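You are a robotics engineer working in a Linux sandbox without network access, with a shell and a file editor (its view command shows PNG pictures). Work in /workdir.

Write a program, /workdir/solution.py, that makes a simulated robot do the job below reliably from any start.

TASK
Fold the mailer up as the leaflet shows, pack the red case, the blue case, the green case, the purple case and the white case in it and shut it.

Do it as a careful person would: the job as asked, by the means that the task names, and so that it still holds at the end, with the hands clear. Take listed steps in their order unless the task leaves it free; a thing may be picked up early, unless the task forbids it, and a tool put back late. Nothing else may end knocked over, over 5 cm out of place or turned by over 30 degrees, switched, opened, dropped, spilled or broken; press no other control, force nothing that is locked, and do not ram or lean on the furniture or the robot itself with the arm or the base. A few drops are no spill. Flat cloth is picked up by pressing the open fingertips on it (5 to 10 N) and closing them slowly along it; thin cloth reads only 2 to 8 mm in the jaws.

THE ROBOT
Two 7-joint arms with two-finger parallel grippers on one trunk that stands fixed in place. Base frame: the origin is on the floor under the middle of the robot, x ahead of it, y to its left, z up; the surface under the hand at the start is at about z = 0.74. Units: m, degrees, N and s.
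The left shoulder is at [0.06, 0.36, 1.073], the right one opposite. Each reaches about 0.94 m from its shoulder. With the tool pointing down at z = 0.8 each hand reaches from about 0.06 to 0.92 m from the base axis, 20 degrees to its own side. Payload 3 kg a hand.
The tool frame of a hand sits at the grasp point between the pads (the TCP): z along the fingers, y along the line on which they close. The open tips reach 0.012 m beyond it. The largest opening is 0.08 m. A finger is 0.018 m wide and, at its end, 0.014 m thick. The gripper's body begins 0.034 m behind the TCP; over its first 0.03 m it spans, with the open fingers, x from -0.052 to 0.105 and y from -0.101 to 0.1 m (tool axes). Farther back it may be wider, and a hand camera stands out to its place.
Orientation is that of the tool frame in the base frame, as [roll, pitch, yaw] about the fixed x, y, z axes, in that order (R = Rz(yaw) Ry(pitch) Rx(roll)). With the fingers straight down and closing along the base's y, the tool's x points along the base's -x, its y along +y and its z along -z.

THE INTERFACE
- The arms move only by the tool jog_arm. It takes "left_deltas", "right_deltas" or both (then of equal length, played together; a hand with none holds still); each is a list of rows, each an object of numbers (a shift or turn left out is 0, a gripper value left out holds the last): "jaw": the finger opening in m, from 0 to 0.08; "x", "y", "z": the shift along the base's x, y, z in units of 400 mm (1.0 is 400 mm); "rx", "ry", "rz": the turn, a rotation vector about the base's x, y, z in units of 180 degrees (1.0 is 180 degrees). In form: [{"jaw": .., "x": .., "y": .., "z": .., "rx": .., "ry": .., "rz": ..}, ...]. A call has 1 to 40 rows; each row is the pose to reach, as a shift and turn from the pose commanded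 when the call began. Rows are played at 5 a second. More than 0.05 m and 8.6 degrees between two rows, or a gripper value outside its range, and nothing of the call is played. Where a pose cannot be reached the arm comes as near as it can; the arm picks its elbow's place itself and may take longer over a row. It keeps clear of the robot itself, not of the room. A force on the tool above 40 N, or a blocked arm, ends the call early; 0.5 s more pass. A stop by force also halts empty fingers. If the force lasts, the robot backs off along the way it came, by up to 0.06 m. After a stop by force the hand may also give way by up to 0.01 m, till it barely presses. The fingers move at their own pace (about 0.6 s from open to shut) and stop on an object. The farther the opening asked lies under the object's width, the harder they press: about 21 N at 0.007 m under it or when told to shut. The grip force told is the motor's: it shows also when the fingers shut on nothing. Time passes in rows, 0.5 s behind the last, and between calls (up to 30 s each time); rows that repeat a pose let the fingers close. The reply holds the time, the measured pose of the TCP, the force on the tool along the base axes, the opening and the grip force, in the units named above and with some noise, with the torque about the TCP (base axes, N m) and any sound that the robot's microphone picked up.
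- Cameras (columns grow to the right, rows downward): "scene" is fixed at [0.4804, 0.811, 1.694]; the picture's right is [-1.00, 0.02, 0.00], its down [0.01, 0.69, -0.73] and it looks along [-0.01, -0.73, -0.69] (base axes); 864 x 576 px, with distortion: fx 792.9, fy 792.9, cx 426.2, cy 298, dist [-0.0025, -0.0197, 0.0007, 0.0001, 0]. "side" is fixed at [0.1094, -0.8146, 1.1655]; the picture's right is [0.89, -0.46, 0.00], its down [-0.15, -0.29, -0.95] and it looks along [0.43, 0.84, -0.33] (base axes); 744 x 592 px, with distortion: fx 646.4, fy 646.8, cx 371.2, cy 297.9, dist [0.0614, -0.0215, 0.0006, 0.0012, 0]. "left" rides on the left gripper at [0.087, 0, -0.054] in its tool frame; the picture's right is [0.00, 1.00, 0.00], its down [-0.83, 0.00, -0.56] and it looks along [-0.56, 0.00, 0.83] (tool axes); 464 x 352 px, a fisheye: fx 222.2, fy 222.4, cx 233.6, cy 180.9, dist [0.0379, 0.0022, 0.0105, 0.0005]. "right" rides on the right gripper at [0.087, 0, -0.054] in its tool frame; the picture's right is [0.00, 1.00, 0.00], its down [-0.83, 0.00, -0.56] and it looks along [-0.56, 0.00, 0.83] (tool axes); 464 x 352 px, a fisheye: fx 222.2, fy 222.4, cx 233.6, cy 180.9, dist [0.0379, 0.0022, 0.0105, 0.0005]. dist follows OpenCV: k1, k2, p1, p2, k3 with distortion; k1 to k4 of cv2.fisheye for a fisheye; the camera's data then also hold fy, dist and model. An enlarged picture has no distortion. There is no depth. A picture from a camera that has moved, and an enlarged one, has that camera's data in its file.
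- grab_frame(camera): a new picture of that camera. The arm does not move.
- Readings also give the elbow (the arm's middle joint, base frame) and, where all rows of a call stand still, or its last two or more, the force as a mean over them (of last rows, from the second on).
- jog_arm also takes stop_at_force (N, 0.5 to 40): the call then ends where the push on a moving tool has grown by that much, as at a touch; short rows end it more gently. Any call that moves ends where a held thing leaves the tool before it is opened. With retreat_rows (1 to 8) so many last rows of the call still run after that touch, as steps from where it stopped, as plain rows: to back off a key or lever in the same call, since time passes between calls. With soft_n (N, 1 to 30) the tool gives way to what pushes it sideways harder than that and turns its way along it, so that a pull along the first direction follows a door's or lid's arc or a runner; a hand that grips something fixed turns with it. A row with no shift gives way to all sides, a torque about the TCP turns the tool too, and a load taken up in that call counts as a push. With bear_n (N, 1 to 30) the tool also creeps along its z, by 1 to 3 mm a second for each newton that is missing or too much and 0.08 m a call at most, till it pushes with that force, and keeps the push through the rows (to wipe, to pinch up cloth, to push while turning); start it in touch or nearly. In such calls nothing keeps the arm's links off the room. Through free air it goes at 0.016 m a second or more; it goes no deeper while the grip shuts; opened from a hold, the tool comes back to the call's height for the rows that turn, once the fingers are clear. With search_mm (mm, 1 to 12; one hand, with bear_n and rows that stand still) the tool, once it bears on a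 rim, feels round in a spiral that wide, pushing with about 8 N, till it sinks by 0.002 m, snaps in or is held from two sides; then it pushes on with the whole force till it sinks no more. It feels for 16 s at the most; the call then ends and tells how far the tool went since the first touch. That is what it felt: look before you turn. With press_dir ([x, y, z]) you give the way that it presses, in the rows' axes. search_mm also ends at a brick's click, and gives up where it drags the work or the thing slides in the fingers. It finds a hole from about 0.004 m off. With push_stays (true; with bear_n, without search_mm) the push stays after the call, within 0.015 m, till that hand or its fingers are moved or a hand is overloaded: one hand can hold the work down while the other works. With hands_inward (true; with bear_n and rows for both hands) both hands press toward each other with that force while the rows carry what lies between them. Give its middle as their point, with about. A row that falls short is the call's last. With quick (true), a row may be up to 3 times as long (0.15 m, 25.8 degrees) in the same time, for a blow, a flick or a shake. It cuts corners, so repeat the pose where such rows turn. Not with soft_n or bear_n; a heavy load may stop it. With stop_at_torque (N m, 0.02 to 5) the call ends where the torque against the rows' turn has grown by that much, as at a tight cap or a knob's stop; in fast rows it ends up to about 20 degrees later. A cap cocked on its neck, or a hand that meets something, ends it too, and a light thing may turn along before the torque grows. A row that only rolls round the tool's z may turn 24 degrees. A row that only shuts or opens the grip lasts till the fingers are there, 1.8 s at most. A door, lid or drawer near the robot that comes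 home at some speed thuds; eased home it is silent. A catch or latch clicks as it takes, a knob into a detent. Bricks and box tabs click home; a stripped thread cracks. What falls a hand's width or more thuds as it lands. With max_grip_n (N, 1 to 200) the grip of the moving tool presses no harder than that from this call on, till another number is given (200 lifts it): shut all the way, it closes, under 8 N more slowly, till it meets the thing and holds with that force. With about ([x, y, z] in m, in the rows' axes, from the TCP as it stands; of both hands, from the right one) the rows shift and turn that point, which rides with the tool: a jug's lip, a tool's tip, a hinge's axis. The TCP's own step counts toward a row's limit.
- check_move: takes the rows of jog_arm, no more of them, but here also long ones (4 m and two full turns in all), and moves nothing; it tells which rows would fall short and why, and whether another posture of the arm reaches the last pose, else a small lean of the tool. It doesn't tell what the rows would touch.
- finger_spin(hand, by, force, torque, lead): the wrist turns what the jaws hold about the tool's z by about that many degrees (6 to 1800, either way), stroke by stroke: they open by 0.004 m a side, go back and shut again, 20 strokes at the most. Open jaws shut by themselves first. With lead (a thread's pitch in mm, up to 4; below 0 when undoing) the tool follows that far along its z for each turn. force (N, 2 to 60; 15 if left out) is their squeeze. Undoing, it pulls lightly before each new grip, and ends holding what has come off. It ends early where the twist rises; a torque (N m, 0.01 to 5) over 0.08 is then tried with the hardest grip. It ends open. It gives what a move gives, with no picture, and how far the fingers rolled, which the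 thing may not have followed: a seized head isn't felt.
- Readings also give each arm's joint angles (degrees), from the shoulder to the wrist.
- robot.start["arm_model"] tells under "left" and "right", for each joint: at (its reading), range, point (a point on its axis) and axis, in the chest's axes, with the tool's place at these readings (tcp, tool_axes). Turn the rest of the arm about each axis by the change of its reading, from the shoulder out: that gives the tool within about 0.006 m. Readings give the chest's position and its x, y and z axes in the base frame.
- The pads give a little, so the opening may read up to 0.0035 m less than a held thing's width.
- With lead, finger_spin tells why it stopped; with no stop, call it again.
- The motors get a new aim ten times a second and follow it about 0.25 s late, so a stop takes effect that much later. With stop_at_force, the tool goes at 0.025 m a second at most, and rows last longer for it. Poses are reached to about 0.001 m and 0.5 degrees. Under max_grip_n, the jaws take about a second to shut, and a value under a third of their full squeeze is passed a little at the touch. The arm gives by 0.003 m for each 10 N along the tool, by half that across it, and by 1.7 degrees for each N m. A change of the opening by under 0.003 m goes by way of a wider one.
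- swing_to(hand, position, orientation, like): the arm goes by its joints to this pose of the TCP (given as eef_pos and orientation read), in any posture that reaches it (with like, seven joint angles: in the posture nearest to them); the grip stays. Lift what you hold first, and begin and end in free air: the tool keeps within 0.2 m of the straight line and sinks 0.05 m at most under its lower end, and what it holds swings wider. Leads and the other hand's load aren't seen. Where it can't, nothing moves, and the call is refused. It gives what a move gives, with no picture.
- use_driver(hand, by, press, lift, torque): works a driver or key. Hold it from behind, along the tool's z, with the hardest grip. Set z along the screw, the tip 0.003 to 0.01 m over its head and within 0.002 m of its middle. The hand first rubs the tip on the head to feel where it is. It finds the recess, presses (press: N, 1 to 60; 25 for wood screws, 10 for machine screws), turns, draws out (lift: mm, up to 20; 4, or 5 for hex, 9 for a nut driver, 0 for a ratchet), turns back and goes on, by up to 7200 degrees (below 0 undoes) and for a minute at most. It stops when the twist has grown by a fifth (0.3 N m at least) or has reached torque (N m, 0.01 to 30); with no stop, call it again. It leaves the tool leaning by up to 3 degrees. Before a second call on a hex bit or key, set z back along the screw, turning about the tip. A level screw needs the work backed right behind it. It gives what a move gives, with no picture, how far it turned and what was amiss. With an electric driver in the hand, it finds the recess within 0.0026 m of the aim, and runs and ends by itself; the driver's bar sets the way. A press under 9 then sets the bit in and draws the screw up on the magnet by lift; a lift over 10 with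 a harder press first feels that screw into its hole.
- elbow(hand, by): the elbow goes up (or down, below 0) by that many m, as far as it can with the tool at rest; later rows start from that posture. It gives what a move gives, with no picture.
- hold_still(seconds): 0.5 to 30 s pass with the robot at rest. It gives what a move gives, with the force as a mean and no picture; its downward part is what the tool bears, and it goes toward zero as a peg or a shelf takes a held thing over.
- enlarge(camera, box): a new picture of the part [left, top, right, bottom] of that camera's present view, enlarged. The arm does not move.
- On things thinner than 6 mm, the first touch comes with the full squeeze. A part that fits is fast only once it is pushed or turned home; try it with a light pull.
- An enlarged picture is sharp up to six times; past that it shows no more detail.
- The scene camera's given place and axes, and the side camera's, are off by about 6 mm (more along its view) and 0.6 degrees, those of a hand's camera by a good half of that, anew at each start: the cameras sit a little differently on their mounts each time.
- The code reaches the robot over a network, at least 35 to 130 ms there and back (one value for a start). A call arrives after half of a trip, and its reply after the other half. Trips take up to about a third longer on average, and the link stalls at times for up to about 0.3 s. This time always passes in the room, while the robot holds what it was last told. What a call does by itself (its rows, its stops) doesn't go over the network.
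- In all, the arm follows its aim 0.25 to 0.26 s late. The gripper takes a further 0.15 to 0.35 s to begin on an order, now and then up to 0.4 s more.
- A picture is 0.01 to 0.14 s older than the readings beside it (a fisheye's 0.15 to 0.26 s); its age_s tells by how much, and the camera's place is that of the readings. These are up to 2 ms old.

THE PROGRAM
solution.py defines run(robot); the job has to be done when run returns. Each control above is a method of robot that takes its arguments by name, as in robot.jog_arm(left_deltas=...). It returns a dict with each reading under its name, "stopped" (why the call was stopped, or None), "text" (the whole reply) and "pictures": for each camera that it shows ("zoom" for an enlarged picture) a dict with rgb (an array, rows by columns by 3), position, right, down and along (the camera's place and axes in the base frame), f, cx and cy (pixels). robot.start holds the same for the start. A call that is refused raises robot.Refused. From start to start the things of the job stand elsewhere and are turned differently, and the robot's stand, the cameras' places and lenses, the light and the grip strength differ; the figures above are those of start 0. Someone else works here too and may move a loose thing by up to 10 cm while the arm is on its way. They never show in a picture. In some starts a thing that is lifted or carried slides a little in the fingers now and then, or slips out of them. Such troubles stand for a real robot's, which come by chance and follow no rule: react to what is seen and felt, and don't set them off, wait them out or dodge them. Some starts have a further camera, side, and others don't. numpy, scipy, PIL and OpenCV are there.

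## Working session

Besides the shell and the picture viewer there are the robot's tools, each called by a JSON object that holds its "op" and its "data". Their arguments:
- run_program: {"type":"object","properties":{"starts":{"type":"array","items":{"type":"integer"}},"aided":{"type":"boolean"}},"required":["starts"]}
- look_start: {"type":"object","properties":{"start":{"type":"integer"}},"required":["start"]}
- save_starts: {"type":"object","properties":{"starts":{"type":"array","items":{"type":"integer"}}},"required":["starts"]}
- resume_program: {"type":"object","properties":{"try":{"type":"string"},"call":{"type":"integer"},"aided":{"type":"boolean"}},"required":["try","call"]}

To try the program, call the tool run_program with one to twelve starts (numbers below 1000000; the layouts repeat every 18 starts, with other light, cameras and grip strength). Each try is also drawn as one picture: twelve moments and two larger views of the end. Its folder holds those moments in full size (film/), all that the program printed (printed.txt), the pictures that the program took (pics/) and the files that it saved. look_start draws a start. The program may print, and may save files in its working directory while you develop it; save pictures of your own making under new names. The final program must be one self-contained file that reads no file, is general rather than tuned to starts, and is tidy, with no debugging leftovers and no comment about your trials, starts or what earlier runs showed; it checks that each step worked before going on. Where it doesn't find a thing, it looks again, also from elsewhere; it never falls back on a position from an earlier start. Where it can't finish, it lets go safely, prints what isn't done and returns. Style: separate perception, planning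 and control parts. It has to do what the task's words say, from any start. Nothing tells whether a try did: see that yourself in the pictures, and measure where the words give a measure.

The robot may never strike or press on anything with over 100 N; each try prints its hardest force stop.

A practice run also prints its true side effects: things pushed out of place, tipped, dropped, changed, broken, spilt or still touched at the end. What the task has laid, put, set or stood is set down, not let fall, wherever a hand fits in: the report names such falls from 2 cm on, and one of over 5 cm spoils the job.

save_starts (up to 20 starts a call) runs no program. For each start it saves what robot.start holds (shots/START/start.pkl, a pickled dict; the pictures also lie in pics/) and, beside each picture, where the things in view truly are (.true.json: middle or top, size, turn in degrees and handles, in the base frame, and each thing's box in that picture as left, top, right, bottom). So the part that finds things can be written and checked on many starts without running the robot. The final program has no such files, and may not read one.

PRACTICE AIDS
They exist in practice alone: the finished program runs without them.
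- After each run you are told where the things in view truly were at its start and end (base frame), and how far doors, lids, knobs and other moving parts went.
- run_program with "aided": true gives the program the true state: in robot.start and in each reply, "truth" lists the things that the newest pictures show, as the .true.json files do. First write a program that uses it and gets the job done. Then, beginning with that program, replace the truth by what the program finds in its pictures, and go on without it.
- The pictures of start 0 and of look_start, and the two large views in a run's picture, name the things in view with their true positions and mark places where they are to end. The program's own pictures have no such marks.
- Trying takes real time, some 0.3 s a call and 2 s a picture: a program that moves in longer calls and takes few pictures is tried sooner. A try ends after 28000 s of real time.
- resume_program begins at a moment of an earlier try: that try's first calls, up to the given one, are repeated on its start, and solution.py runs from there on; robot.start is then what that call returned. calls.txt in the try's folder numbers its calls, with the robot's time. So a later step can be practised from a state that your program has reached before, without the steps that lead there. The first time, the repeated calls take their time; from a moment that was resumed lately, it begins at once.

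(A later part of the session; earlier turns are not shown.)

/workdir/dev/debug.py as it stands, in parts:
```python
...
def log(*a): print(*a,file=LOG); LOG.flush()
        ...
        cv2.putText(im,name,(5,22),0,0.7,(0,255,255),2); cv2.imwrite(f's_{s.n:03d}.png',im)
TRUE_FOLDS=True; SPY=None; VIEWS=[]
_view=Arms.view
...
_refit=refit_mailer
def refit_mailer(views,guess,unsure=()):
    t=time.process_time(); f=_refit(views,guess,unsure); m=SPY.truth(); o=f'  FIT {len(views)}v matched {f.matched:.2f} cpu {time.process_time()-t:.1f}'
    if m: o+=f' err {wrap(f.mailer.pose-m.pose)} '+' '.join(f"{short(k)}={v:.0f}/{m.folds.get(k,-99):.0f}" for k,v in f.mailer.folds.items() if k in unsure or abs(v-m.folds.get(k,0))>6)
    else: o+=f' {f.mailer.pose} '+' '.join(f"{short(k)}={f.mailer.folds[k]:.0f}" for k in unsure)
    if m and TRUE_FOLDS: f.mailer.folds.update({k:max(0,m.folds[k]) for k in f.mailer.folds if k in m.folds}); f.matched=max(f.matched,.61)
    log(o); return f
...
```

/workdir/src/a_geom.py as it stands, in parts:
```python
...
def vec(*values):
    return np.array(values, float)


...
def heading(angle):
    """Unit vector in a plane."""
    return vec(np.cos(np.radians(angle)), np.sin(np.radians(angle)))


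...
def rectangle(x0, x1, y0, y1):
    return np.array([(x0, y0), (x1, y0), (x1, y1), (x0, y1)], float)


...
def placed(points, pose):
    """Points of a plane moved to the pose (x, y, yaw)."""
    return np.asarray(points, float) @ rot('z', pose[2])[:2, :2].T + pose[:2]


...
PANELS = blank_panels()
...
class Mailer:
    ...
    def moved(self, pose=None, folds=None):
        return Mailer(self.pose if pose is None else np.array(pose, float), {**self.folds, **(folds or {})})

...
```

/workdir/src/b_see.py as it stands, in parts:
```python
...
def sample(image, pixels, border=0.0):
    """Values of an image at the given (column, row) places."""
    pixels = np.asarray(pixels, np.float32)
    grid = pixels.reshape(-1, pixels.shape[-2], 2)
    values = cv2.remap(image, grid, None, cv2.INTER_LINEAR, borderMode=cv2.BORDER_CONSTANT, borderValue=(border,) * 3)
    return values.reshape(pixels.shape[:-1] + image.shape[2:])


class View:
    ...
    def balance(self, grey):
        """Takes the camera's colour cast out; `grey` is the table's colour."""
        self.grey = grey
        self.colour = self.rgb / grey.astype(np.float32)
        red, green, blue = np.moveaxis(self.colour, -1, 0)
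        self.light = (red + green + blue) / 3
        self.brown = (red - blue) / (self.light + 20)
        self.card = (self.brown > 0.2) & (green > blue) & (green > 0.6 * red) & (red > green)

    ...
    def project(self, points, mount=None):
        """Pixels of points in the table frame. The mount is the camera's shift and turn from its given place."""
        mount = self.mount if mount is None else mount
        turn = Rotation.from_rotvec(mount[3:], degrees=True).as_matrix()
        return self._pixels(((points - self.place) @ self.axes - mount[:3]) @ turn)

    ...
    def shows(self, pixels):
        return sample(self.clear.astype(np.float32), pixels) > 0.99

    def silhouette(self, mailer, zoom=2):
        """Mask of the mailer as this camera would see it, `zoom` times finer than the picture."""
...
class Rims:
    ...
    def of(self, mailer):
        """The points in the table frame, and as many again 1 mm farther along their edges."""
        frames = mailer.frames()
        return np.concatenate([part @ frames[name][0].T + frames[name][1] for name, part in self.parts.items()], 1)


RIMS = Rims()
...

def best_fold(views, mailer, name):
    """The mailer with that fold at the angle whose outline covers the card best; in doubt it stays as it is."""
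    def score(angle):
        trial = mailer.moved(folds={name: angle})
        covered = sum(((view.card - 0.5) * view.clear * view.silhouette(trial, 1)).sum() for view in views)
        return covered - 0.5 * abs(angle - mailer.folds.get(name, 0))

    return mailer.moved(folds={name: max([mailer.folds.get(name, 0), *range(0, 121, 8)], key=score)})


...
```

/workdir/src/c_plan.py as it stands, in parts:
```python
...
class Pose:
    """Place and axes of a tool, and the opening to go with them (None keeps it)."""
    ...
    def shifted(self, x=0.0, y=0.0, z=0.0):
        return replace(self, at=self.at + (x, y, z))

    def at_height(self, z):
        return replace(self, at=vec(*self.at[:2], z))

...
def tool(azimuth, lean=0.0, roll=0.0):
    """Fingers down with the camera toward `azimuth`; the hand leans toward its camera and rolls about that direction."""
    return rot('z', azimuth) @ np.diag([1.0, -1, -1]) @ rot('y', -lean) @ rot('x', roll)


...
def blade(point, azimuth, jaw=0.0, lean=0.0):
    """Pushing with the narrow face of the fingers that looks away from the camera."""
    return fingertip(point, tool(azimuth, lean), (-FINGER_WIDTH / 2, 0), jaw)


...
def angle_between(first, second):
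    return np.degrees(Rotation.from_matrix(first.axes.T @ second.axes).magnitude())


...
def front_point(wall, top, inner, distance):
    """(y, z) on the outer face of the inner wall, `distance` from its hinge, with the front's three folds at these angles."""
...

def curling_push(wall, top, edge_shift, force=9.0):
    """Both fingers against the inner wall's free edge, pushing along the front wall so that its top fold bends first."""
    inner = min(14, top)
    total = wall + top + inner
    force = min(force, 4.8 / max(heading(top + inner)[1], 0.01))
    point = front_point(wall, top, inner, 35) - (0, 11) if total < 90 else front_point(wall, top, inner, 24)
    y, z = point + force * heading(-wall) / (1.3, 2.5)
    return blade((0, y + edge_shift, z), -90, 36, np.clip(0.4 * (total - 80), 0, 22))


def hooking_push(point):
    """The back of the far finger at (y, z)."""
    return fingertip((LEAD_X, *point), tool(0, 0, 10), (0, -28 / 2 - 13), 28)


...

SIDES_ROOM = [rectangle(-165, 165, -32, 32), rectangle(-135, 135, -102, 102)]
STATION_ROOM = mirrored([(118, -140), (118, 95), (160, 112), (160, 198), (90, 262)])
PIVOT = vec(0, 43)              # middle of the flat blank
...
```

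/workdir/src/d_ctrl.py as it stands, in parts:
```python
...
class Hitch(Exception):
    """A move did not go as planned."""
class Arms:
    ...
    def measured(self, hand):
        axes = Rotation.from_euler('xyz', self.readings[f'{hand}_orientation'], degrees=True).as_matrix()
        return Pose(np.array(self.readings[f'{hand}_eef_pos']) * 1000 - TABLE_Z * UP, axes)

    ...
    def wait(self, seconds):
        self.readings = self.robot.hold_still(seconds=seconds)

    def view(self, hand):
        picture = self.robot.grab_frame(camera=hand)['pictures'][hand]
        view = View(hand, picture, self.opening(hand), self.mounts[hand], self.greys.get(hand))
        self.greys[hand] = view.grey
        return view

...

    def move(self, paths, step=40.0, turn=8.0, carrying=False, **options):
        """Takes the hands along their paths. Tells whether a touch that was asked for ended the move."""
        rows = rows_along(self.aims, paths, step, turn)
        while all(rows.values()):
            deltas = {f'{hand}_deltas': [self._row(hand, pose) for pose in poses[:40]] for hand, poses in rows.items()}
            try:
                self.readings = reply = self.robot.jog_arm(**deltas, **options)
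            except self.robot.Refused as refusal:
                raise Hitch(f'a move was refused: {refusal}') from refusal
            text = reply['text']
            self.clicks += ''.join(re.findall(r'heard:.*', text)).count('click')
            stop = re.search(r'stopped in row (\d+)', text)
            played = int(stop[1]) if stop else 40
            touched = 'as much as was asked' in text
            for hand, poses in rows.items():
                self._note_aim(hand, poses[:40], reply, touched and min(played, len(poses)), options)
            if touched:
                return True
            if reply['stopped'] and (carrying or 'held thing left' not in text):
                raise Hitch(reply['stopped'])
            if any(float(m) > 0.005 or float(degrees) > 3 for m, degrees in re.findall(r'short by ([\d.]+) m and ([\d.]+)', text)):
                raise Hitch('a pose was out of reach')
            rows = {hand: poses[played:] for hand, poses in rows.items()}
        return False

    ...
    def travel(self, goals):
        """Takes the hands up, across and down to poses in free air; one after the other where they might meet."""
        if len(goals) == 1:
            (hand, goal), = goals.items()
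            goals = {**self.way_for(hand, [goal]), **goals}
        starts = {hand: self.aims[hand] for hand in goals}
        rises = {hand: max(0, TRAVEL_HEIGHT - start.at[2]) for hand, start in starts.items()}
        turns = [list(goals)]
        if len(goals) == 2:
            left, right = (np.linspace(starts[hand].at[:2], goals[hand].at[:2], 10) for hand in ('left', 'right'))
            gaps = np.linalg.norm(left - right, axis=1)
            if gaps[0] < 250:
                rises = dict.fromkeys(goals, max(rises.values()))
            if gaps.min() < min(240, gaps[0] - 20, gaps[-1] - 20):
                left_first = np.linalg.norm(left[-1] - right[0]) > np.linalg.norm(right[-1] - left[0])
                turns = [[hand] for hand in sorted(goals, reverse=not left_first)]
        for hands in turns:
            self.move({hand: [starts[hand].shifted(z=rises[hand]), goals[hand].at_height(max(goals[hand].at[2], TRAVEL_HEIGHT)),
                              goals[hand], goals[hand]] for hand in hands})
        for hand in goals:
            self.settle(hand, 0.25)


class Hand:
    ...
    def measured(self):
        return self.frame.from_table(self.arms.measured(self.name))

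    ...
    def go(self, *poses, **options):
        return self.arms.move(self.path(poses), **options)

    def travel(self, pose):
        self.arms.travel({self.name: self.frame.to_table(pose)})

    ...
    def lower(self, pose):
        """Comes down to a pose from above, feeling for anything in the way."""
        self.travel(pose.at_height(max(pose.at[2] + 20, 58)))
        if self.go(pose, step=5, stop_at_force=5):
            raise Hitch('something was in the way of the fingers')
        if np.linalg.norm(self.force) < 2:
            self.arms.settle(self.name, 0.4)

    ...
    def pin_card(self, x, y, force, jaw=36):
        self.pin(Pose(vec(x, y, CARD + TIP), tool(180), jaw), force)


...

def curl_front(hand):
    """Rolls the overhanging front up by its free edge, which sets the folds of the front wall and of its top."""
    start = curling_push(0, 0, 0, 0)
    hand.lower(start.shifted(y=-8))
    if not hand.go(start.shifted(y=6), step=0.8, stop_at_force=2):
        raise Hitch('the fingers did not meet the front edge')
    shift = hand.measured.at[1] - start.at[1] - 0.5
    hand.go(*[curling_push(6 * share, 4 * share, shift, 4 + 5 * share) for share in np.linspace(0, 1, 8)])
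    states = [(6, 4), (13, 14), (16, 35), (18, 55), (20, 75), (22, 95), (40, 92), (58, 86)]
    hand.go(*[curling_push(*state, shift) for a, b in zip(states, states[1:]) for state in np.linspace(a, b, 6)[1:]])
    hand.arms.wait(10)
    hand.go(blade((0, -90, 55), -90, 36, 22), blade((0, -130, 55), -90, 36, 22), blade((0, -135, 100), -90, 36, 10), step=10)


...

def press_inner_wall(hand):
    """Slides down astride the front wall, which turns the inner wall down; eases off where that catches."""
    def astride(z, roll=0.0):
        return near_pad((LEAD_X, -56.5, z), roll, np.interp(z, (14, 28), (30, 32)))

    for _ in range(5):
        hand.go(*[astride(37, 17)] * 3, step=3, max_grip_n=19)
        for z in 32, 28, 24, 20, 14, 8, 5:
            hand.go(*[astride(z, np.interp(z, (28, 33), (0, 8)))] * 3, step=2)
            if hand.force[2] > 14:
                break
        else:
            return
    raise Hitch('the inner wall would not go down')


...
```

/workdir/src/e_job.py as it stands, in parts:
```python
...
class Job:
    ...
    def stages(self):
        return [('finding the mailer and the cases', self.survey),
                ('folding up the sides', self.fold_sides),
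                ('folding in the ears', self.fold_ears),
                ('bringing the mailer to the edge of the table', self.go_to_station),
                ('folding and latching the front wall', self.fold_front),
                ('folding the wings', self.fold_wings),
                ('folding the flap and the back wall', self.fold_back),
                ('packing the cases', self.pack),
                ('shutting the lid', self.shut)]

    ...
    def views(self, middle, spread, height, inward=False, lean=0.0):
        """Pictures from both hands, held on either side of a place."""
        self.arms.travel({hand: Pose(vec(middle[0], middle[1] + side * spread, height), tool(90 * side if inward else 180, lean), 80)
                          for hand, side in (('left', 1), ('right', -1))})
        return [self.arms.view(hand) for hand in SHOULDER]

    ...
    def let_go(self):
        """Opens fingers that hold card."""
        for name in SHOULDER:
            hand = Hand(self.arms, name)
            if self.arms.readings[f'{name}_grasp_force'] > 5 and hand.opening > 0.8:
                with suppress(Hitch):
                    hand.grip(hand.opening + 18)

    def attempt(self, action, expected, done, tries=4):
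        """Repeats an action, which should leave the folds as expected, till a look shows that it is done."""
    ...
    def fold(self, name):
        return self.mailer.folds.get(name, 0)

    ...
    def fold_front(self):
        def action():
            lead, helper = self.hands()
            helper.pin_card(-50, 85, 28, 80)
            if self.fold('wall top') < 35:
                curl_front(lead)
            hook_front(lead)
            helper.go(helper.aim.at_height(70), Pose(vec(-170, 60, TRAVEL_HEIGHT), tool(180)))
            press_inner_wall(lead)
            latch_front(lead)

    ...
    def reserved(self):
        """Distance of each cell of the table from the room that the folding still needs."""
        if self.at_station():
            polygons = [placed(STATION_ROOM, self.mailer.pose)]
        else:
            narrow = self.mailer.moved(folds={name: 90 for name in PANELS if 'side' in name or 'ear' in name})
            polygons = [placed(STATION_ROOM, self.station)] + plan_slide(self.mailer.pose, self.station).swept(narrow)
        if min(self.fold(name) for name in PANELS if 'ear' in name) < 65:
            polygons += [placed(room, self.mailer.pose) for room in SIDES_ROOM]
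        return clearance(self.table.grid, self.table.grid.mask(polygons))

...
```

View /workdir/v/m.png

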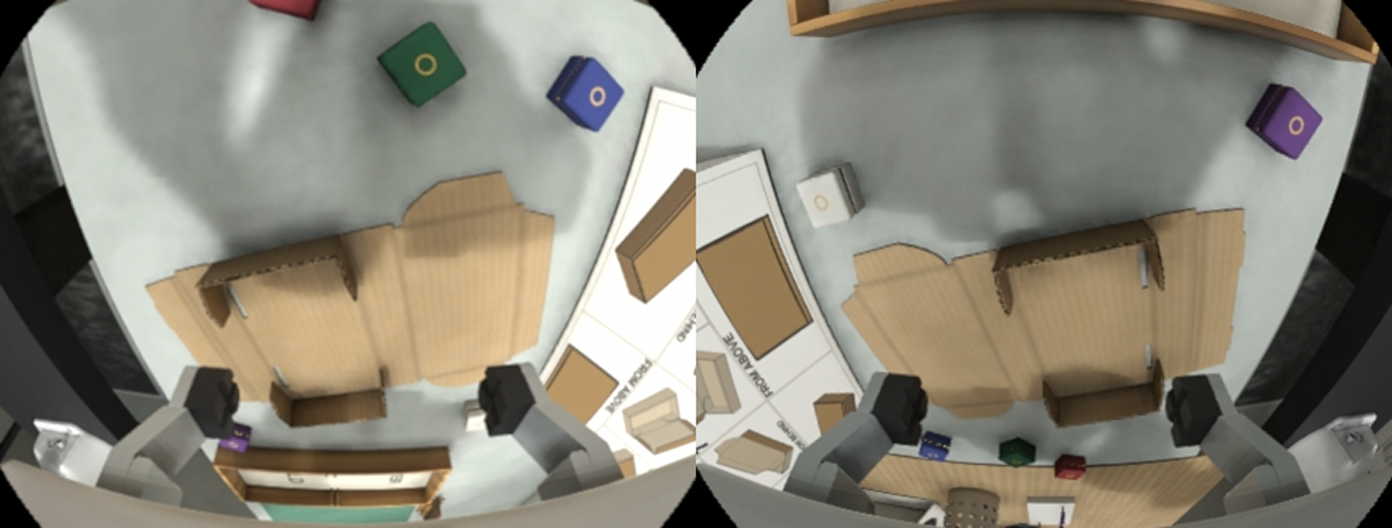

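```bash
cd /workdir && python3 - <<'E'
import re
def sub(f,a,b,n=1):
    s=open(f).read(); assert s.count(a)>=1,(f,a); open(f,'w').write(s.replace(a,b) if n==0 else s.replace(a,b,n))
B,C,D,J='src/b_see.py','src/c_plan.py','src/d_ctrl.py','src/e_job.py'
sub(B,"""        self.card = (self.brown""","""        self.shade = np.log(cv2.GaussianBlur(self.light, (0, 0), 0.7) + 10)
        self.card = (self.brown""")
s=open(B).read()
a=s.index('def best_fold('); b=s.index('def refit_mailer(')
s=s[:a]+'''def likeness(view, mailer):
    """How well the mailer's outline covers the card in a picture, and its raised rims lie on edges."""
    points = RIMS.of(mailer)
    pixels, ahead = view.project(points[:, points[0, :, 2] > 8]) if points[0, :, 2].max() > 8 else view.project(points[:, :1])
    normals = (ahead - pixels)[:, ::-1] * (1, -1) / (np.linalg.norm(ahead - pixels, axis=1, keepdims=True) + 1e-9)
    across = sample(view.shade, pixels[:, None] + normals[:, None] * np.arange(-2, 3)[:, None])
    contrast = np.minimum(abs(across[:, 2:] - across[:, :-2]).max(1), 0.3)
    return ((view.card - 0.5) * view.clear * view.silhouette(mailer, 1)).sum() + 8 * (contrast - 0.13) @ view.shows(pixels)


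def best_fold(views, mailer, name):
    """The mailer with a fold, and those that go with it, as the pictures show them best; in doubt it stays as it is."""
    if name == 'front wall':
        trials = [{name: wall, 'wall top': top, 'inner wall': inner} for wall in range(0, 91, 10)
                  for top, inner in ((0, 0), (25, 0), (50, 0), (70, 0), (55, 45), (82, 97))]
    elif name == 'lid':
        trials = [{'back wall': wall, name: lid} for wall in range(10, 91, 10) for lid in range(0, 91, 10)]
    elif name in ('wall top', 'inner wall'):
        trials = []
    else:
        trials = [{name: angle} for angle in range(-12, 121, 4)]

    def score(folds):
        change = sum(abs(angle - mailer.folds.get(name, 0)) for name, angle in folds.items())
        return sum(likeness(view, mailer.moved(folds=folds)) for view in views) - 0.5 * change

    return mailer.moved(folds=max([{}, *trials], key=score))


'''+s[b:]
open(B,'w').write(s)

# planning: front
s=open(C).read()
a=s.index('def curling_push('); b=s.index('def hooking_push(')
s=s[:a]+'''def lifting_push(wall, force):
    """Both fingers pressing on the free edge of the front, which rises as one piece."""
    bend = min(1, wall / 8)
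    y, z = front_point(wall, 7 * bend, 5 * bend, 35) - (0, 11) + force * heading(-wall) / (1.3, 2.5)
    return blade((0, y, z), -90, 36, 8)


'''+s[b:]
s=s.replace('''SIDES_ROOM = [rectangle(-165, 165, -32, 32), rectangle(-135, 135, -102, 102)]
''','''SIDES_ROOM, EARS_ROOM = rectangle(-165, 165, -32, 32), rectangle(-135, 135, -102, 102)
''')
open(C,'w').write(s)

s=open(D).read()
a=s.index('def curl_front('); b=s.index('def press_inner_wall(')
s=s[:a]+'''def lift_front(hand):
    """Lifts the overhanging front by its free edge and sets the front wall's fold."""
    start = lifting_push(0, 0)
    hand.lower(start.shifted(y=-8))
    if not hand.go(start.shifted(y=6), step=0.8, stop_at_force=2):
        raise Hitch('the fingers did not meet the front edge')
    shift = hand.measured.at[1] - start.at[1] - 0.5
    hand.go(*[lifting_push(wall, np.interp(wall, (0, 6, 30), (4, 7, 0))).shifted(y=shift)
              for wall in (*np.arange(0, 6, 0.8), *range(6, 71, 2))])
    hand.arms.wait(5)
    clear = lifting_push(30, 0).shifted(y=shift - 8)
    hand.go(lifting_push(50, 0).shifted(y=shift - 3), clear, clear.shifted(y=-4, z=60), step=10)


def hook_front(hand):
    """Stands the front wall up and brings the inner wall over the ears, with a finger on either side of the wall."""
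    hand.lower(hooking_push((-138, 42)))
    states = [(35, 6, 4), (60, 7, 5), (75, 8, 5), (88, 9, 6), (90, 25, 8), (90, 45, 8), (90, 65, 8), (90, 86, 4)]
    for a, b in zip(states, states[1:]):
        hand.go(*[hooking_push(front_point(*state, 26) + (2, 0)) for state in np.linspace(a, b, 7)[1:]])


'''+s[b:]
s=s.replace("def move(self, paths, step=40.0, turn=8.0, carrying=False, **options):","def move(self, paths, step=40.0, turn=8.0, carrying=False, exact=True, **options):")
s=s.replace("""            if any(float(m) > 0.005 or float(degrees) > 3 for m, degrees in re.findall(r'short by ([\\d.]+) m and ([\\d.]+)', text)):
""","""            shortfalls = re.findall(r'short by ([\\d.]+) m and ([\\d.]+)', text)
            if exact and any(float(m) > 0.005 or float(degrees) > 3 for m, degrees in shortfalls):
""")
s=s.replace("""                              goals[hand], goals[hand]] for hand in hands})
        for hand in goals:
""","""                              goals[hand], goals[hand]] for hand in hands}, exact=False)
        for hand, goal in goals.items():
            if np.linalg.norm(self.measured(hand).at - goal.at) > 12 or angle_between(self.measured(hand), goal) > 5:
                raise Hitch('a pose was out of reach')
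""")
open(D,'w').write(s)

sub(J,"""                ('folding in the ears', self.fold_ears),
                ('bringing the mailer to the edge of the table', self.go_to_station),
""","""                ('bringing the mailer to the edge of the table', self.go_to_station),
                ('folding in the ears', self.fold_ears),
""")
sub(J,"""        self.arms.travel({hand: Pose(vec(middle[0], middle[1] + side * spread, height), tool(90 * side if inward else 180, lean), 80)
                          for hand, side in (('left', 1), ('right', -1))})
""","""        with suppress(Hitch):
            self.arms.travel({hand: Pose(vec(middle[0], middle[1] + side * spread, height), tool(90 * side if inward else 180, lean), 80)
                              for hand, side in (('left', 1), ('right', -1))})
""")
sub(J,"""            helper.pin_card(-50, 85, 28, 80)
            if self.fold('wall top') < 35:
                curl_front(lead)
""","""            lead.travel(lifting_push(0, 0).shifted(y=-20).at_height(72))
            helper.pin_card(-50, 85, 28, 80)
            if self.fold('front wall') < 22:
                lift_front(lead)
""")
sub(J,"""            narrow = self.mailer.moved(folds={name: 90 for name in PANELS if 'side' in name or 'ear' in name})
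""","""            narrow = self.mailer.moved(folds={'side+1': 90, 'side-1': 90})
""")
sub(J,"""        if min(self.fold(name) for name in PANELS if 'ear' in name) < 65:
            polygons += [placed(room, self.mailer.pose) for room in SIDES_ROOM]
""","""        if min(self.fold('side+1'), self.fold('side-1')) < 75:
            polygons += [placed(SIDES_ROOM, self.mailer.pose)]
        if self.fold('front wall') < 20:
            polygons += [placed(EARS_ROOM, pose) for pose in (self.mailer.pose, self.station)]
""")
sub('dev/debug.py','TRUE_FOLDS=True','TRUE_FOLDS=False')
E
./mk dev 8
```

```text
(no output)
```

{"op": "run_program", "data": {"starts": [4,3,13,0], "aided": true}}

```text
start 4: the program ran to its end; ended at 407 s after 166 calls; force stops 1, the hardest at 40 N; side effects: none; picture: runs/058_start4/film.png
truly, at the start (base frame, m): mailer middle [0.547, 0.011, 0.741], turned -76.0 degrees; red case middle [0.559, 0.287, 0.753], turned -109.0 degrees; mailer inside top [0.549, 0.012, 0.743], turned -76.0 degrees; blue case middle [0.748, 0.236, 0.753], turned 63.0 degrees; green case middle [0.633, 0.238, 0.753], turned -141.0 degrees; purple case middle [0.435, -0.18, 0.753], turned -25.0 degrees; white case middle [0.752, -0.123, 0.753], turned 8.0 degrees; mailer right back ear middle [0.647, -0.083, 0.741], turned to 0.0 degrees (shut 90.0, open 0.0); mailer right side middle [0.575, -0.101, 0.741], turned to 0.0 degrees (shut 90.0, open 0.0); mailer right lid wing middle [0.716, -0.056, 0.741], turned to 0.0 degrees (shut 90.0, open 0.0); wooden cloth tray middle [0.564, -0.32, 0.76], turned -90.0 degrees; mailer right front ear middle [0.501, -0.118, 0.741], turned to 0.0 degrees (shut 90.0, open 0.0); mailer back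 wall middle [0.621, 0.029, 0.741], turned to -0.0 degrees (shut 90.0, open 0.0); mailer lid middle [0.689, 0.045, 0.741], turned to -0.0 degrees (shut 90.0, open 0.0); casting flask middle [0.734, 0.48, 0.816], turned 90.0 degrees; mailer lid flap middle [0.752, 0.061, 0.741], turned to 0.0 degrees (shut 90.0, open 0.0)
truly, at the end (base frame, m): mailer middle [0.468, 0.066, 0.741], turned -90.0 degrees; red case middle [0.559, 0.287, 0.753], turned -109.0 degrees; mailer inside top [0.47, 0.066, 0.743], turned -90.0 degrees; blue case middle [0.748, 0.236, 0.753], turned 63.0 degrees; green case middle [0.739, 0.137, 0.753], turned -180.0 degrees; purple case middle [0.435, -0.18, 0.753], turned -25.0 degrees; white case middle [0.752, -0.123, 0.753], turned 8.0 degrees; mailer right side middle [0.469, -0.032, 0.76], turned to 86.7 degrees (shut 90.0, open 0.0); mailer left side middle [0.468, 0.163, 0.76], turned to 87.2 degrees (shut 90.0, open 0.0); mailer right back ear middle [0.525, -0.011, 0.761], turned to 81.7 degrees (shut 90.0, open 0.0); mailer right front ear middle [0.413, -0.009, 0.761], turned to 84.2 degrees (shut 90.0, open 0.0); mailer left back ear middle [0.524, 0.142, 0.761], turned to 82.6 degrees (shut 90.0, open 0.0); mailer left front ear middle [0.413, 0.14, 0.761], turned to 84.6 degrees (shut 90.0, open 0.0); mailer inner wall middle [0.399, 0.066, 0.794], turned to 9.3 degrees (shut 90.0, open 0.0); mailer wall top middle [0.39, 0.065, 0.774], turned to 54.5 degrees (shut 90.0, open 0.0); mailer front wall middle [0.4, 0.066, 0.756], turned to 52.5 degrees (shut 90.0, open 0.0)
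truly, parts that move: mailer right back ear turns from 90 (shut) to 0 (open) degrees: 0 at the start, -27 to 142.5 on the way, 81.7 at the end; mailer right side turns from 90 (shut) to 0 (open) degrees: 0 at the start, 0 to 145.5 on the way, 86.7 at the end; mailer right lid wing turns from 90 (shut) to 0 (open) degrees: 0 at the start, 0 to 0.2 on the way, 0.2 at the end; mailer right front ear turns from 90 (shut) to 0 (open) degrees: 0 at the start, -27 to 139.1 on the way, 84.2 at the end; mailer back wall turns from 90 (shut) to 0 (open) degrees: -0 at the start, -0.2 to 0.2 on the way, -0 at the end; mailer lid turns from 90 (shut) to 0 (open) degrees: -0 at the start, -0.1 to 0.2 on the way, -0.1 at the end; mailer lid flap turns from 90 (shut) to 0 (open) degrees: 0 at the start, 0 to 0 on the way, -0 at the end; mailer left back ear turns from 90 (shut) to 0 (open) degrees: 0 at the start, -27.9 to 143.9 on the way, 82.6 at the end
Looking again: stopped in row 13 (left hand): the force on the tool passed its limit at 40 N (the readings are from after the stop); the commanded pose is now the measured one
Looking again: something was in the way of the fingers
Looking again: the inner wall would not go down
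FAILED it did not work in 1 tries

start 3: the program ran to its end; ended at 278 s after 105 calls; force stops 0; side effects: none; picture: runs/058_start3/film.png
truly, at the start (base frame, m): mailer middle [0.48, 0.032, 0.741], turned 105.0 degrees; red case middle [0.535, 0.22, 0.753], turned 174.0 degrees; mailer inside top [0.478, 0.031, 0.743], turned 105.0 degrees; blue case middle [0.721, 0.057, 0.753], turned -71.0 degrees; green case middle [0.665, 0.14, 0.753], turned 166.0 degrees; purple case middle [0.594, -0.278, 0.753], turned 117.0 degrees; white case middle [0.696, -0.177, 0.753], turned -125.0 degrees; casting flask middle [0.734, 0.38, 0.816], turned 90.0 degrees; claw ring pattern middle [0.561, 0.387, 0.766], turned -99.0 degrees; claw ring pattern middle [0.561, 0.429, 0.766], turned -87.0 degrees; claw ring pattern middle [0.561, 0.471, 0.766], turned -95.0 degrees; drilled block middle [0.584, 0.45, 0.747], turned -90.0 degrees; crest ring pattern middle [0.607, 0.513, 0.766], turned -83.0 degrees; mailer right front ear middle [0.524, 0.162, 0.741], turned to 0.0 degrees (shut 90.0, open 0.0); claw ring pattern middle [0.561, 0.513, 0.766], turned -83.0 degrees; wooden cloth tray middle [0.564, -0.42, 0.76], turned -90.0 degrees
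truly, at the end (base frame, m): mailer middle [0.458, -0.044, 0.741], turned -89.0 degrees; red case middle [0.535, 0.22, 0.753], turned 174.0 degrees; mailer inside top [0.46, -0.044, 0.743], turned -89.0 degrees; blue case middle [0.721, 0.057, 0.753], turned -71.0 degrees; green case middle [0.665, 0.14, 0.753], turned 166.0 degrees; purple case middle [0.594, -0.278, 0.753], turned 117.0 degrees; white case middle [0.696, -0.177, 0.753], turned -125.0 degrees; mailer left side middle [0.456, 0.054, 0.76], turned to 84.8 degrees (shut 90.0, open 0.0); mailer right side middle [0.46, -0.142, 0.76], turned to 84.3 degrees (shut 90.0, open 0.0); mailer left back ear middle [0.512, 0.035, 0.762], turned to 83.4 degrees (shut 90.0, open 0.0); mailer right back ear middle [0.516, -0.12, 0.762], turned to 81.5 degrees (shut 90.0, open 0.0); mailer left front ear middle [0.4, 0.031, 0.762], turned to 81.8 degrees (shut 90.0, open 0.0); mailer right front ear middle [0.403, -0.121, 0.762], turned to 80.3 degrees (shut 90.0, open 0.0); mailer left lid wing middle [0.603, 0.065, 0.742], turned to 0.2 degrees (shut 90.0, open 0.0); mailer back wall middle [0.533, -0.042, 0.742], turned to 0.1 degrees (shut 90.0, open 0.0); mailer right lid wing middle [0.608, -0.146, 0.742], turned to 0.1 degrees (shut 90.0, open 0.0)
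truly, parts that move: mailer right front ear turns from 90 (shut) to 0 (open) degrees: 0 at the start, -27.9 to 140.6 on the way, 80.3 at the end; mailer left front ear turns from 90 (shut) to 0 (open) degrees: -0 at the start, -28 to 143.1 on the way, 81.8 at the end; mailer inner wall turns from 90 (shut) to 0 (open) degrees: 0 at the start, -0.2 to 7.4 on the way, 1.3 at the end; mailer wall top turns from 90 (shut) to 0 (open) degrees: -0 at the start, -0.5 to 9 on the way, 1.2 at the end; mailer left side turns from 90 (shut) to 0 (open) degrees: 0 at the start, 0 to 146 on the way, 84.8 at the end; mailer front wall turns from 90 (shut) to 0 (open) degrees: -0 at the start, -0 to 43.4 on the way, 19.1 at the end; mailer right side turns from 90 (shut) to 0 (open) degrees: 0 at the start, 0 to 146.3 on the way, 84.3 at the end; mailer left back ear turns from 90 (shut) to 0 (open) degrees: 0 at the start, -28 to 145.2 on the way, 83.4 at the end
Looking again: a pose was out of reach
FAILED it did not work in 1 tries

start 13: the program ran to its end; ended at 299 s after 114 calls; force stops 0; side effects: none; picture: runs/058_start13/film.png
truly, at the start (base frame, m): mailer middle [0.659, -0.095, 0.741], turned -107.0 degrees; red case middle [0.594, 0.107, 0.753], turned -44.0 degrees; mailer inside top [0.661, -0.095, 0.743], turned -107.0 degrees; blue case middle [0.77, 0.106, 0.753], turned -120.0 degrees; green case middle [0.7, 0.118, 0.753], turned -161.0 degrees; purple case middle [0.859, -0.291, 0.753], turned -78.0 degrees; white case middle [0.731, -0.323, 0.753], turned -137.0 degrees; mailer right side middle [0.625, -0.205, 0.741], turned to 0.0 degrees (shut 90.0, open 0.0); mailer right back ear middle [0.696, -0.227, 0.741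], turned to 0.0 degrees (shut 90.0, open 0.0); mailer right front ear middle [0.552, -0.182, 0.741], turned to 0.0 degrees (shut 90.0, open 0.0); mailer right lid wing middle [0.769, -0.239, 0.741], turned to 0.0 degrees (shut 90.0, open 0.0); mailer left front ear middle [0.62, 0.037, 0.741], turned to 0.0 degrees (shut 90.0, open 0.0); wooden cloth tray middle [0.714, -0.47, 0.76], turned -90.0 degrees; mailer back wall middle [0.731, -0.117, 0.741], turned to -0.0 degrees (shut 90.0, open 0.0); mailer front wall middle [0.587, -0.073, 0.741], turned to -0.0 degrees (shut 90.0, open 0.0); mailer wall top middle [0.566, -0.066, 0.741], turned to -0.0 degrees (shut 90.0, open 0.0)
truly, at the end (base frame, m): mailer middle [0.619, -0.082, 0.742], turned -90.0 degrees; red case middle [0.594, 0.107, 0.753], turned -44.0 degrees; mailer inside top [0.621, -0.082, 0.743], turned -90.0 degrees; blue case middle [0.785, 0.122, 0.753], turned 90.0 degrees; green case middle [0.7, 0.118, 0.753], turned -161.0 degrees; purple case middle [0.859, -0.291, 0.753], turned -78.0 degrees; white case middle [0.731, -0.323, 0.753], turned -137.0 degrees; mailer left side middle [0.62, 0.018, 0.76], turned to 81.1 degrees (shut 90.0, open 0.0); mailer left back ear middle [0.675, -0.004, 0.764], turned to 84.4 degrees (shut 90.0, open 0.0); mailer right side middle [0.619, -0.181, 0.76], turned to 82.0 degrees (shut 90.0, open 0.0); mailer right back ear middle [0.675, -0.16, 0.763], turned to 82.7 degrees (shut 90.0, open 0.0); mailer left front ear middle [0.563, -0.004, 0.763], turned to 80.6 degrees (shut 90.0, open 0.0); mailer right front ear middle [0.561, -0.158, 0.763], turned to 79.2 degrees (shut 90.0, open 0.0); mailer left lid wing middle [0.767, 0.023, 0.742], turned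 to 0.2 degrees (shut 90.0, open 0.0); mailer back wall middle [0.695, -0.082, 0.742], turned to -0.7 degrees (shut 90.0, open 0.0); mailer right lid wing middle [0.767, -0.188, 0.742], turned to 0.0 degrees (shut 90.0, open 0.0)
truly, parts that move: mailer right side turns from 90 (shut) to 0 (open) degrees: 0 at the start, 0 to 144.3 on the way, 82 at the end; mailer right back ear turns from 90 (shut) to 0 (open) degrees: 0 at the start, -23.7 to 144.2 on the way, 82.7 at the end; mailer right front ear turns from 90 (shut) to 0 (open) degrees: 0 at the start, -23.8 to 138.7 on the way, 79.2 at the end; mailer right lid wing turns from 90 (shut) to 0 (open) degrees: 0 at the start, 0 to 0 on the way, 0 at the end; mailer left front ear turns from 90 (shut) to 0 (open) degrees: 0 at the start, -19.8 to 141.4 on the way, 80.6 at the end; mailer back wall turns from 90 (shut) to 0 (open) degrees: -0 at the start, -0.7 to 0.2 on the way, -0.7 at the end; mailer front wall turns from 90 (shut) to 0 (open) degrees: -0 at the start, -0 to 52.6 on the way, 52.6 at the end; mailer wall top turns from 90 (shut) to 0 (open) degrees: -0 at the start, -0 to 9.7 on the way, 9.6 at the end
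Looking again: a pose was out of reach
FAILED it did not work in 1 tries

start 0: the program ran to its end; ended at 410 s after 170 calls; force stops 1, the hardest at 40 N; side effects: none; picture: runs/058_start0/film.png
truly, at the start (base frame, m): mailer middle [0.489, -0.114, 0.741], turned -69.0 degrees; red case middle [0.492, 0.09, 0.753], turned -16.0 degrees; mailer inside top [0.49, -0.113, 0.743], turned -69.0 degrees; blue case middle [0.728, 0.063, 0.753], turned -87.0 degrees; green case middle [0.41, 0.102, 0.753], turned -126.0 degrees; purple case middle [0.701, -0.251, 0.753], turned 151.0 degrees; white case middle [0.586, -0.29, 0.753], turned -14.0 degrees; wooden cloth tray middle [0.564, -0.42, 0.76], turned -90.0 degrees; casting flask middle [0.734, 0.38, 0.816], turned 90.0 degrees; mailer right side middle [0.53, -0.221, 0.741], turned to 0.0 degrees (shut 90.0, open 0.0); mailer right front ear middle [0.459, -0.248, 0.741], turned to 0.0 degrees (shut 90.0, open 0.0); mailer right back ear middle [0.599, -0.194, 0.741], turned to 0.0 degrees (shut 90.0, open 0.0); mailer left lid wing middle [0.589, 0.037, 0.741], turned to 0.0 degrees (shut 90.0, open 0.0); claw ring pattern middle [0.561, 0.387, 0.766], turned -99.0 degrees; mailer right lid wing middle [0.664, -0.159, 0.741], turned to 0.0 degrees (shut 90.0, open 0.0); mailer left back ear middle [0.517, 0.02, 0.741], turned to 0.0 degrees (shut 90.0, open 0.0)
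truly, at the end (base frame, m): mailer middle [0.454, -0.117, 0.742], turned -85.0 degrees; red case middle [0.497, 0.12, 0.753], turned -2.0 degrees; mailer inside top [0.456, -0.116, 0.743], turned -85.0 degrees; blue case middle [0.728, 0.063, 0.753], turned -87.0 degrees; green case middle [0.389, 0.129, 0.753], turned -92.0 degrees; purple case middle [0.701, -0.251, 0.753], turned 151.0 degrees; white case middle [0.586, -0.29, 0.753], turned -14.0 degrees; mailer right side middle [0.462, -0.215, 0.76], turned to 83.7 degrees (shut 90.0, open 0.0); mailer right back ear middle [0.516, -0.189, 0.762], turned to 83.4 degrees (shut 90.0, open 0.0); mailer right front ear middle [0.403, -0.198, 0.762], turned to 78.8 degrees (shut 90.0, open 0.0); mailer left side middle [0.446, -0.019, 0.76], turned to 86.3 degrees (shut 90.0, open 0.0); mailer inner wall middle [0.381, -0.123, 0.788], turned to 24.1 degrees (shut 90.0, open 0.0); mailer left back ear middle [0.503, -0.035, 0.761], turned to 81.6 degrees (shut 90.0, open 0.0); mailer wall top middle [0.371, -0.124, 0.77], turned to 57.2 degrees (shut 90.0, open 0.0); mailer left front ear middle [0.391, -0.047, 0.761], turned to 81.7 degrees (shut 90.0, open 0.0); mailer front wall middle [0.384, -0.123, 0.754], turned to 41.8 degrees (shut 90.0, open 0.0)
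truly, parts that move: mailer right side turns from 90 (shut) to 0 (open) degrees: 0 at the start, 0 to 145.7 on the way, 83.7 at the end; mailer right front ear turns from 90 (shut) to 0 (open) degrees: 0 at the start, -27.6 to 141.9 on the way, 78.8 at the end; mailer right back ear turns from 90 (shut) to 0 (open) degrees: 0 at the start, -27.5 to 145.3 on the way, 83.4 at the end; mailer left lid wing turns from 90 (shut) to 0 (open) degrees: 0 at the start, 0 to 0.2 on the way, 0.2 at the end; mailer right lid wing turns from 90 (shut) to 0 (open) degrees: 0 at the start, 0 to 0 on the way, 0 at the end; mailer left back ear turns from 90 (shut) to 0 (open) degrees: 0 at the start, -27.9 to 142.4 on the way, 81.6 at the end; mailer back wall turns from 90 (shut) to 0 (open) degrees: -0 at the start, -0 to 1.5 on the way, -0 at the end; mailer lid turns from 90 (shut) to 0 (open) degrees: -0 at the start, -0.1 to 0.1 on the way, -0.1 at the end
Looking again: stopped in row 14 (right hand): the force on the tool passed its limit at 40 N (the readings are from after the stop); the commanded pose is now the measured one
FAILED it did not work in 1 tries
```

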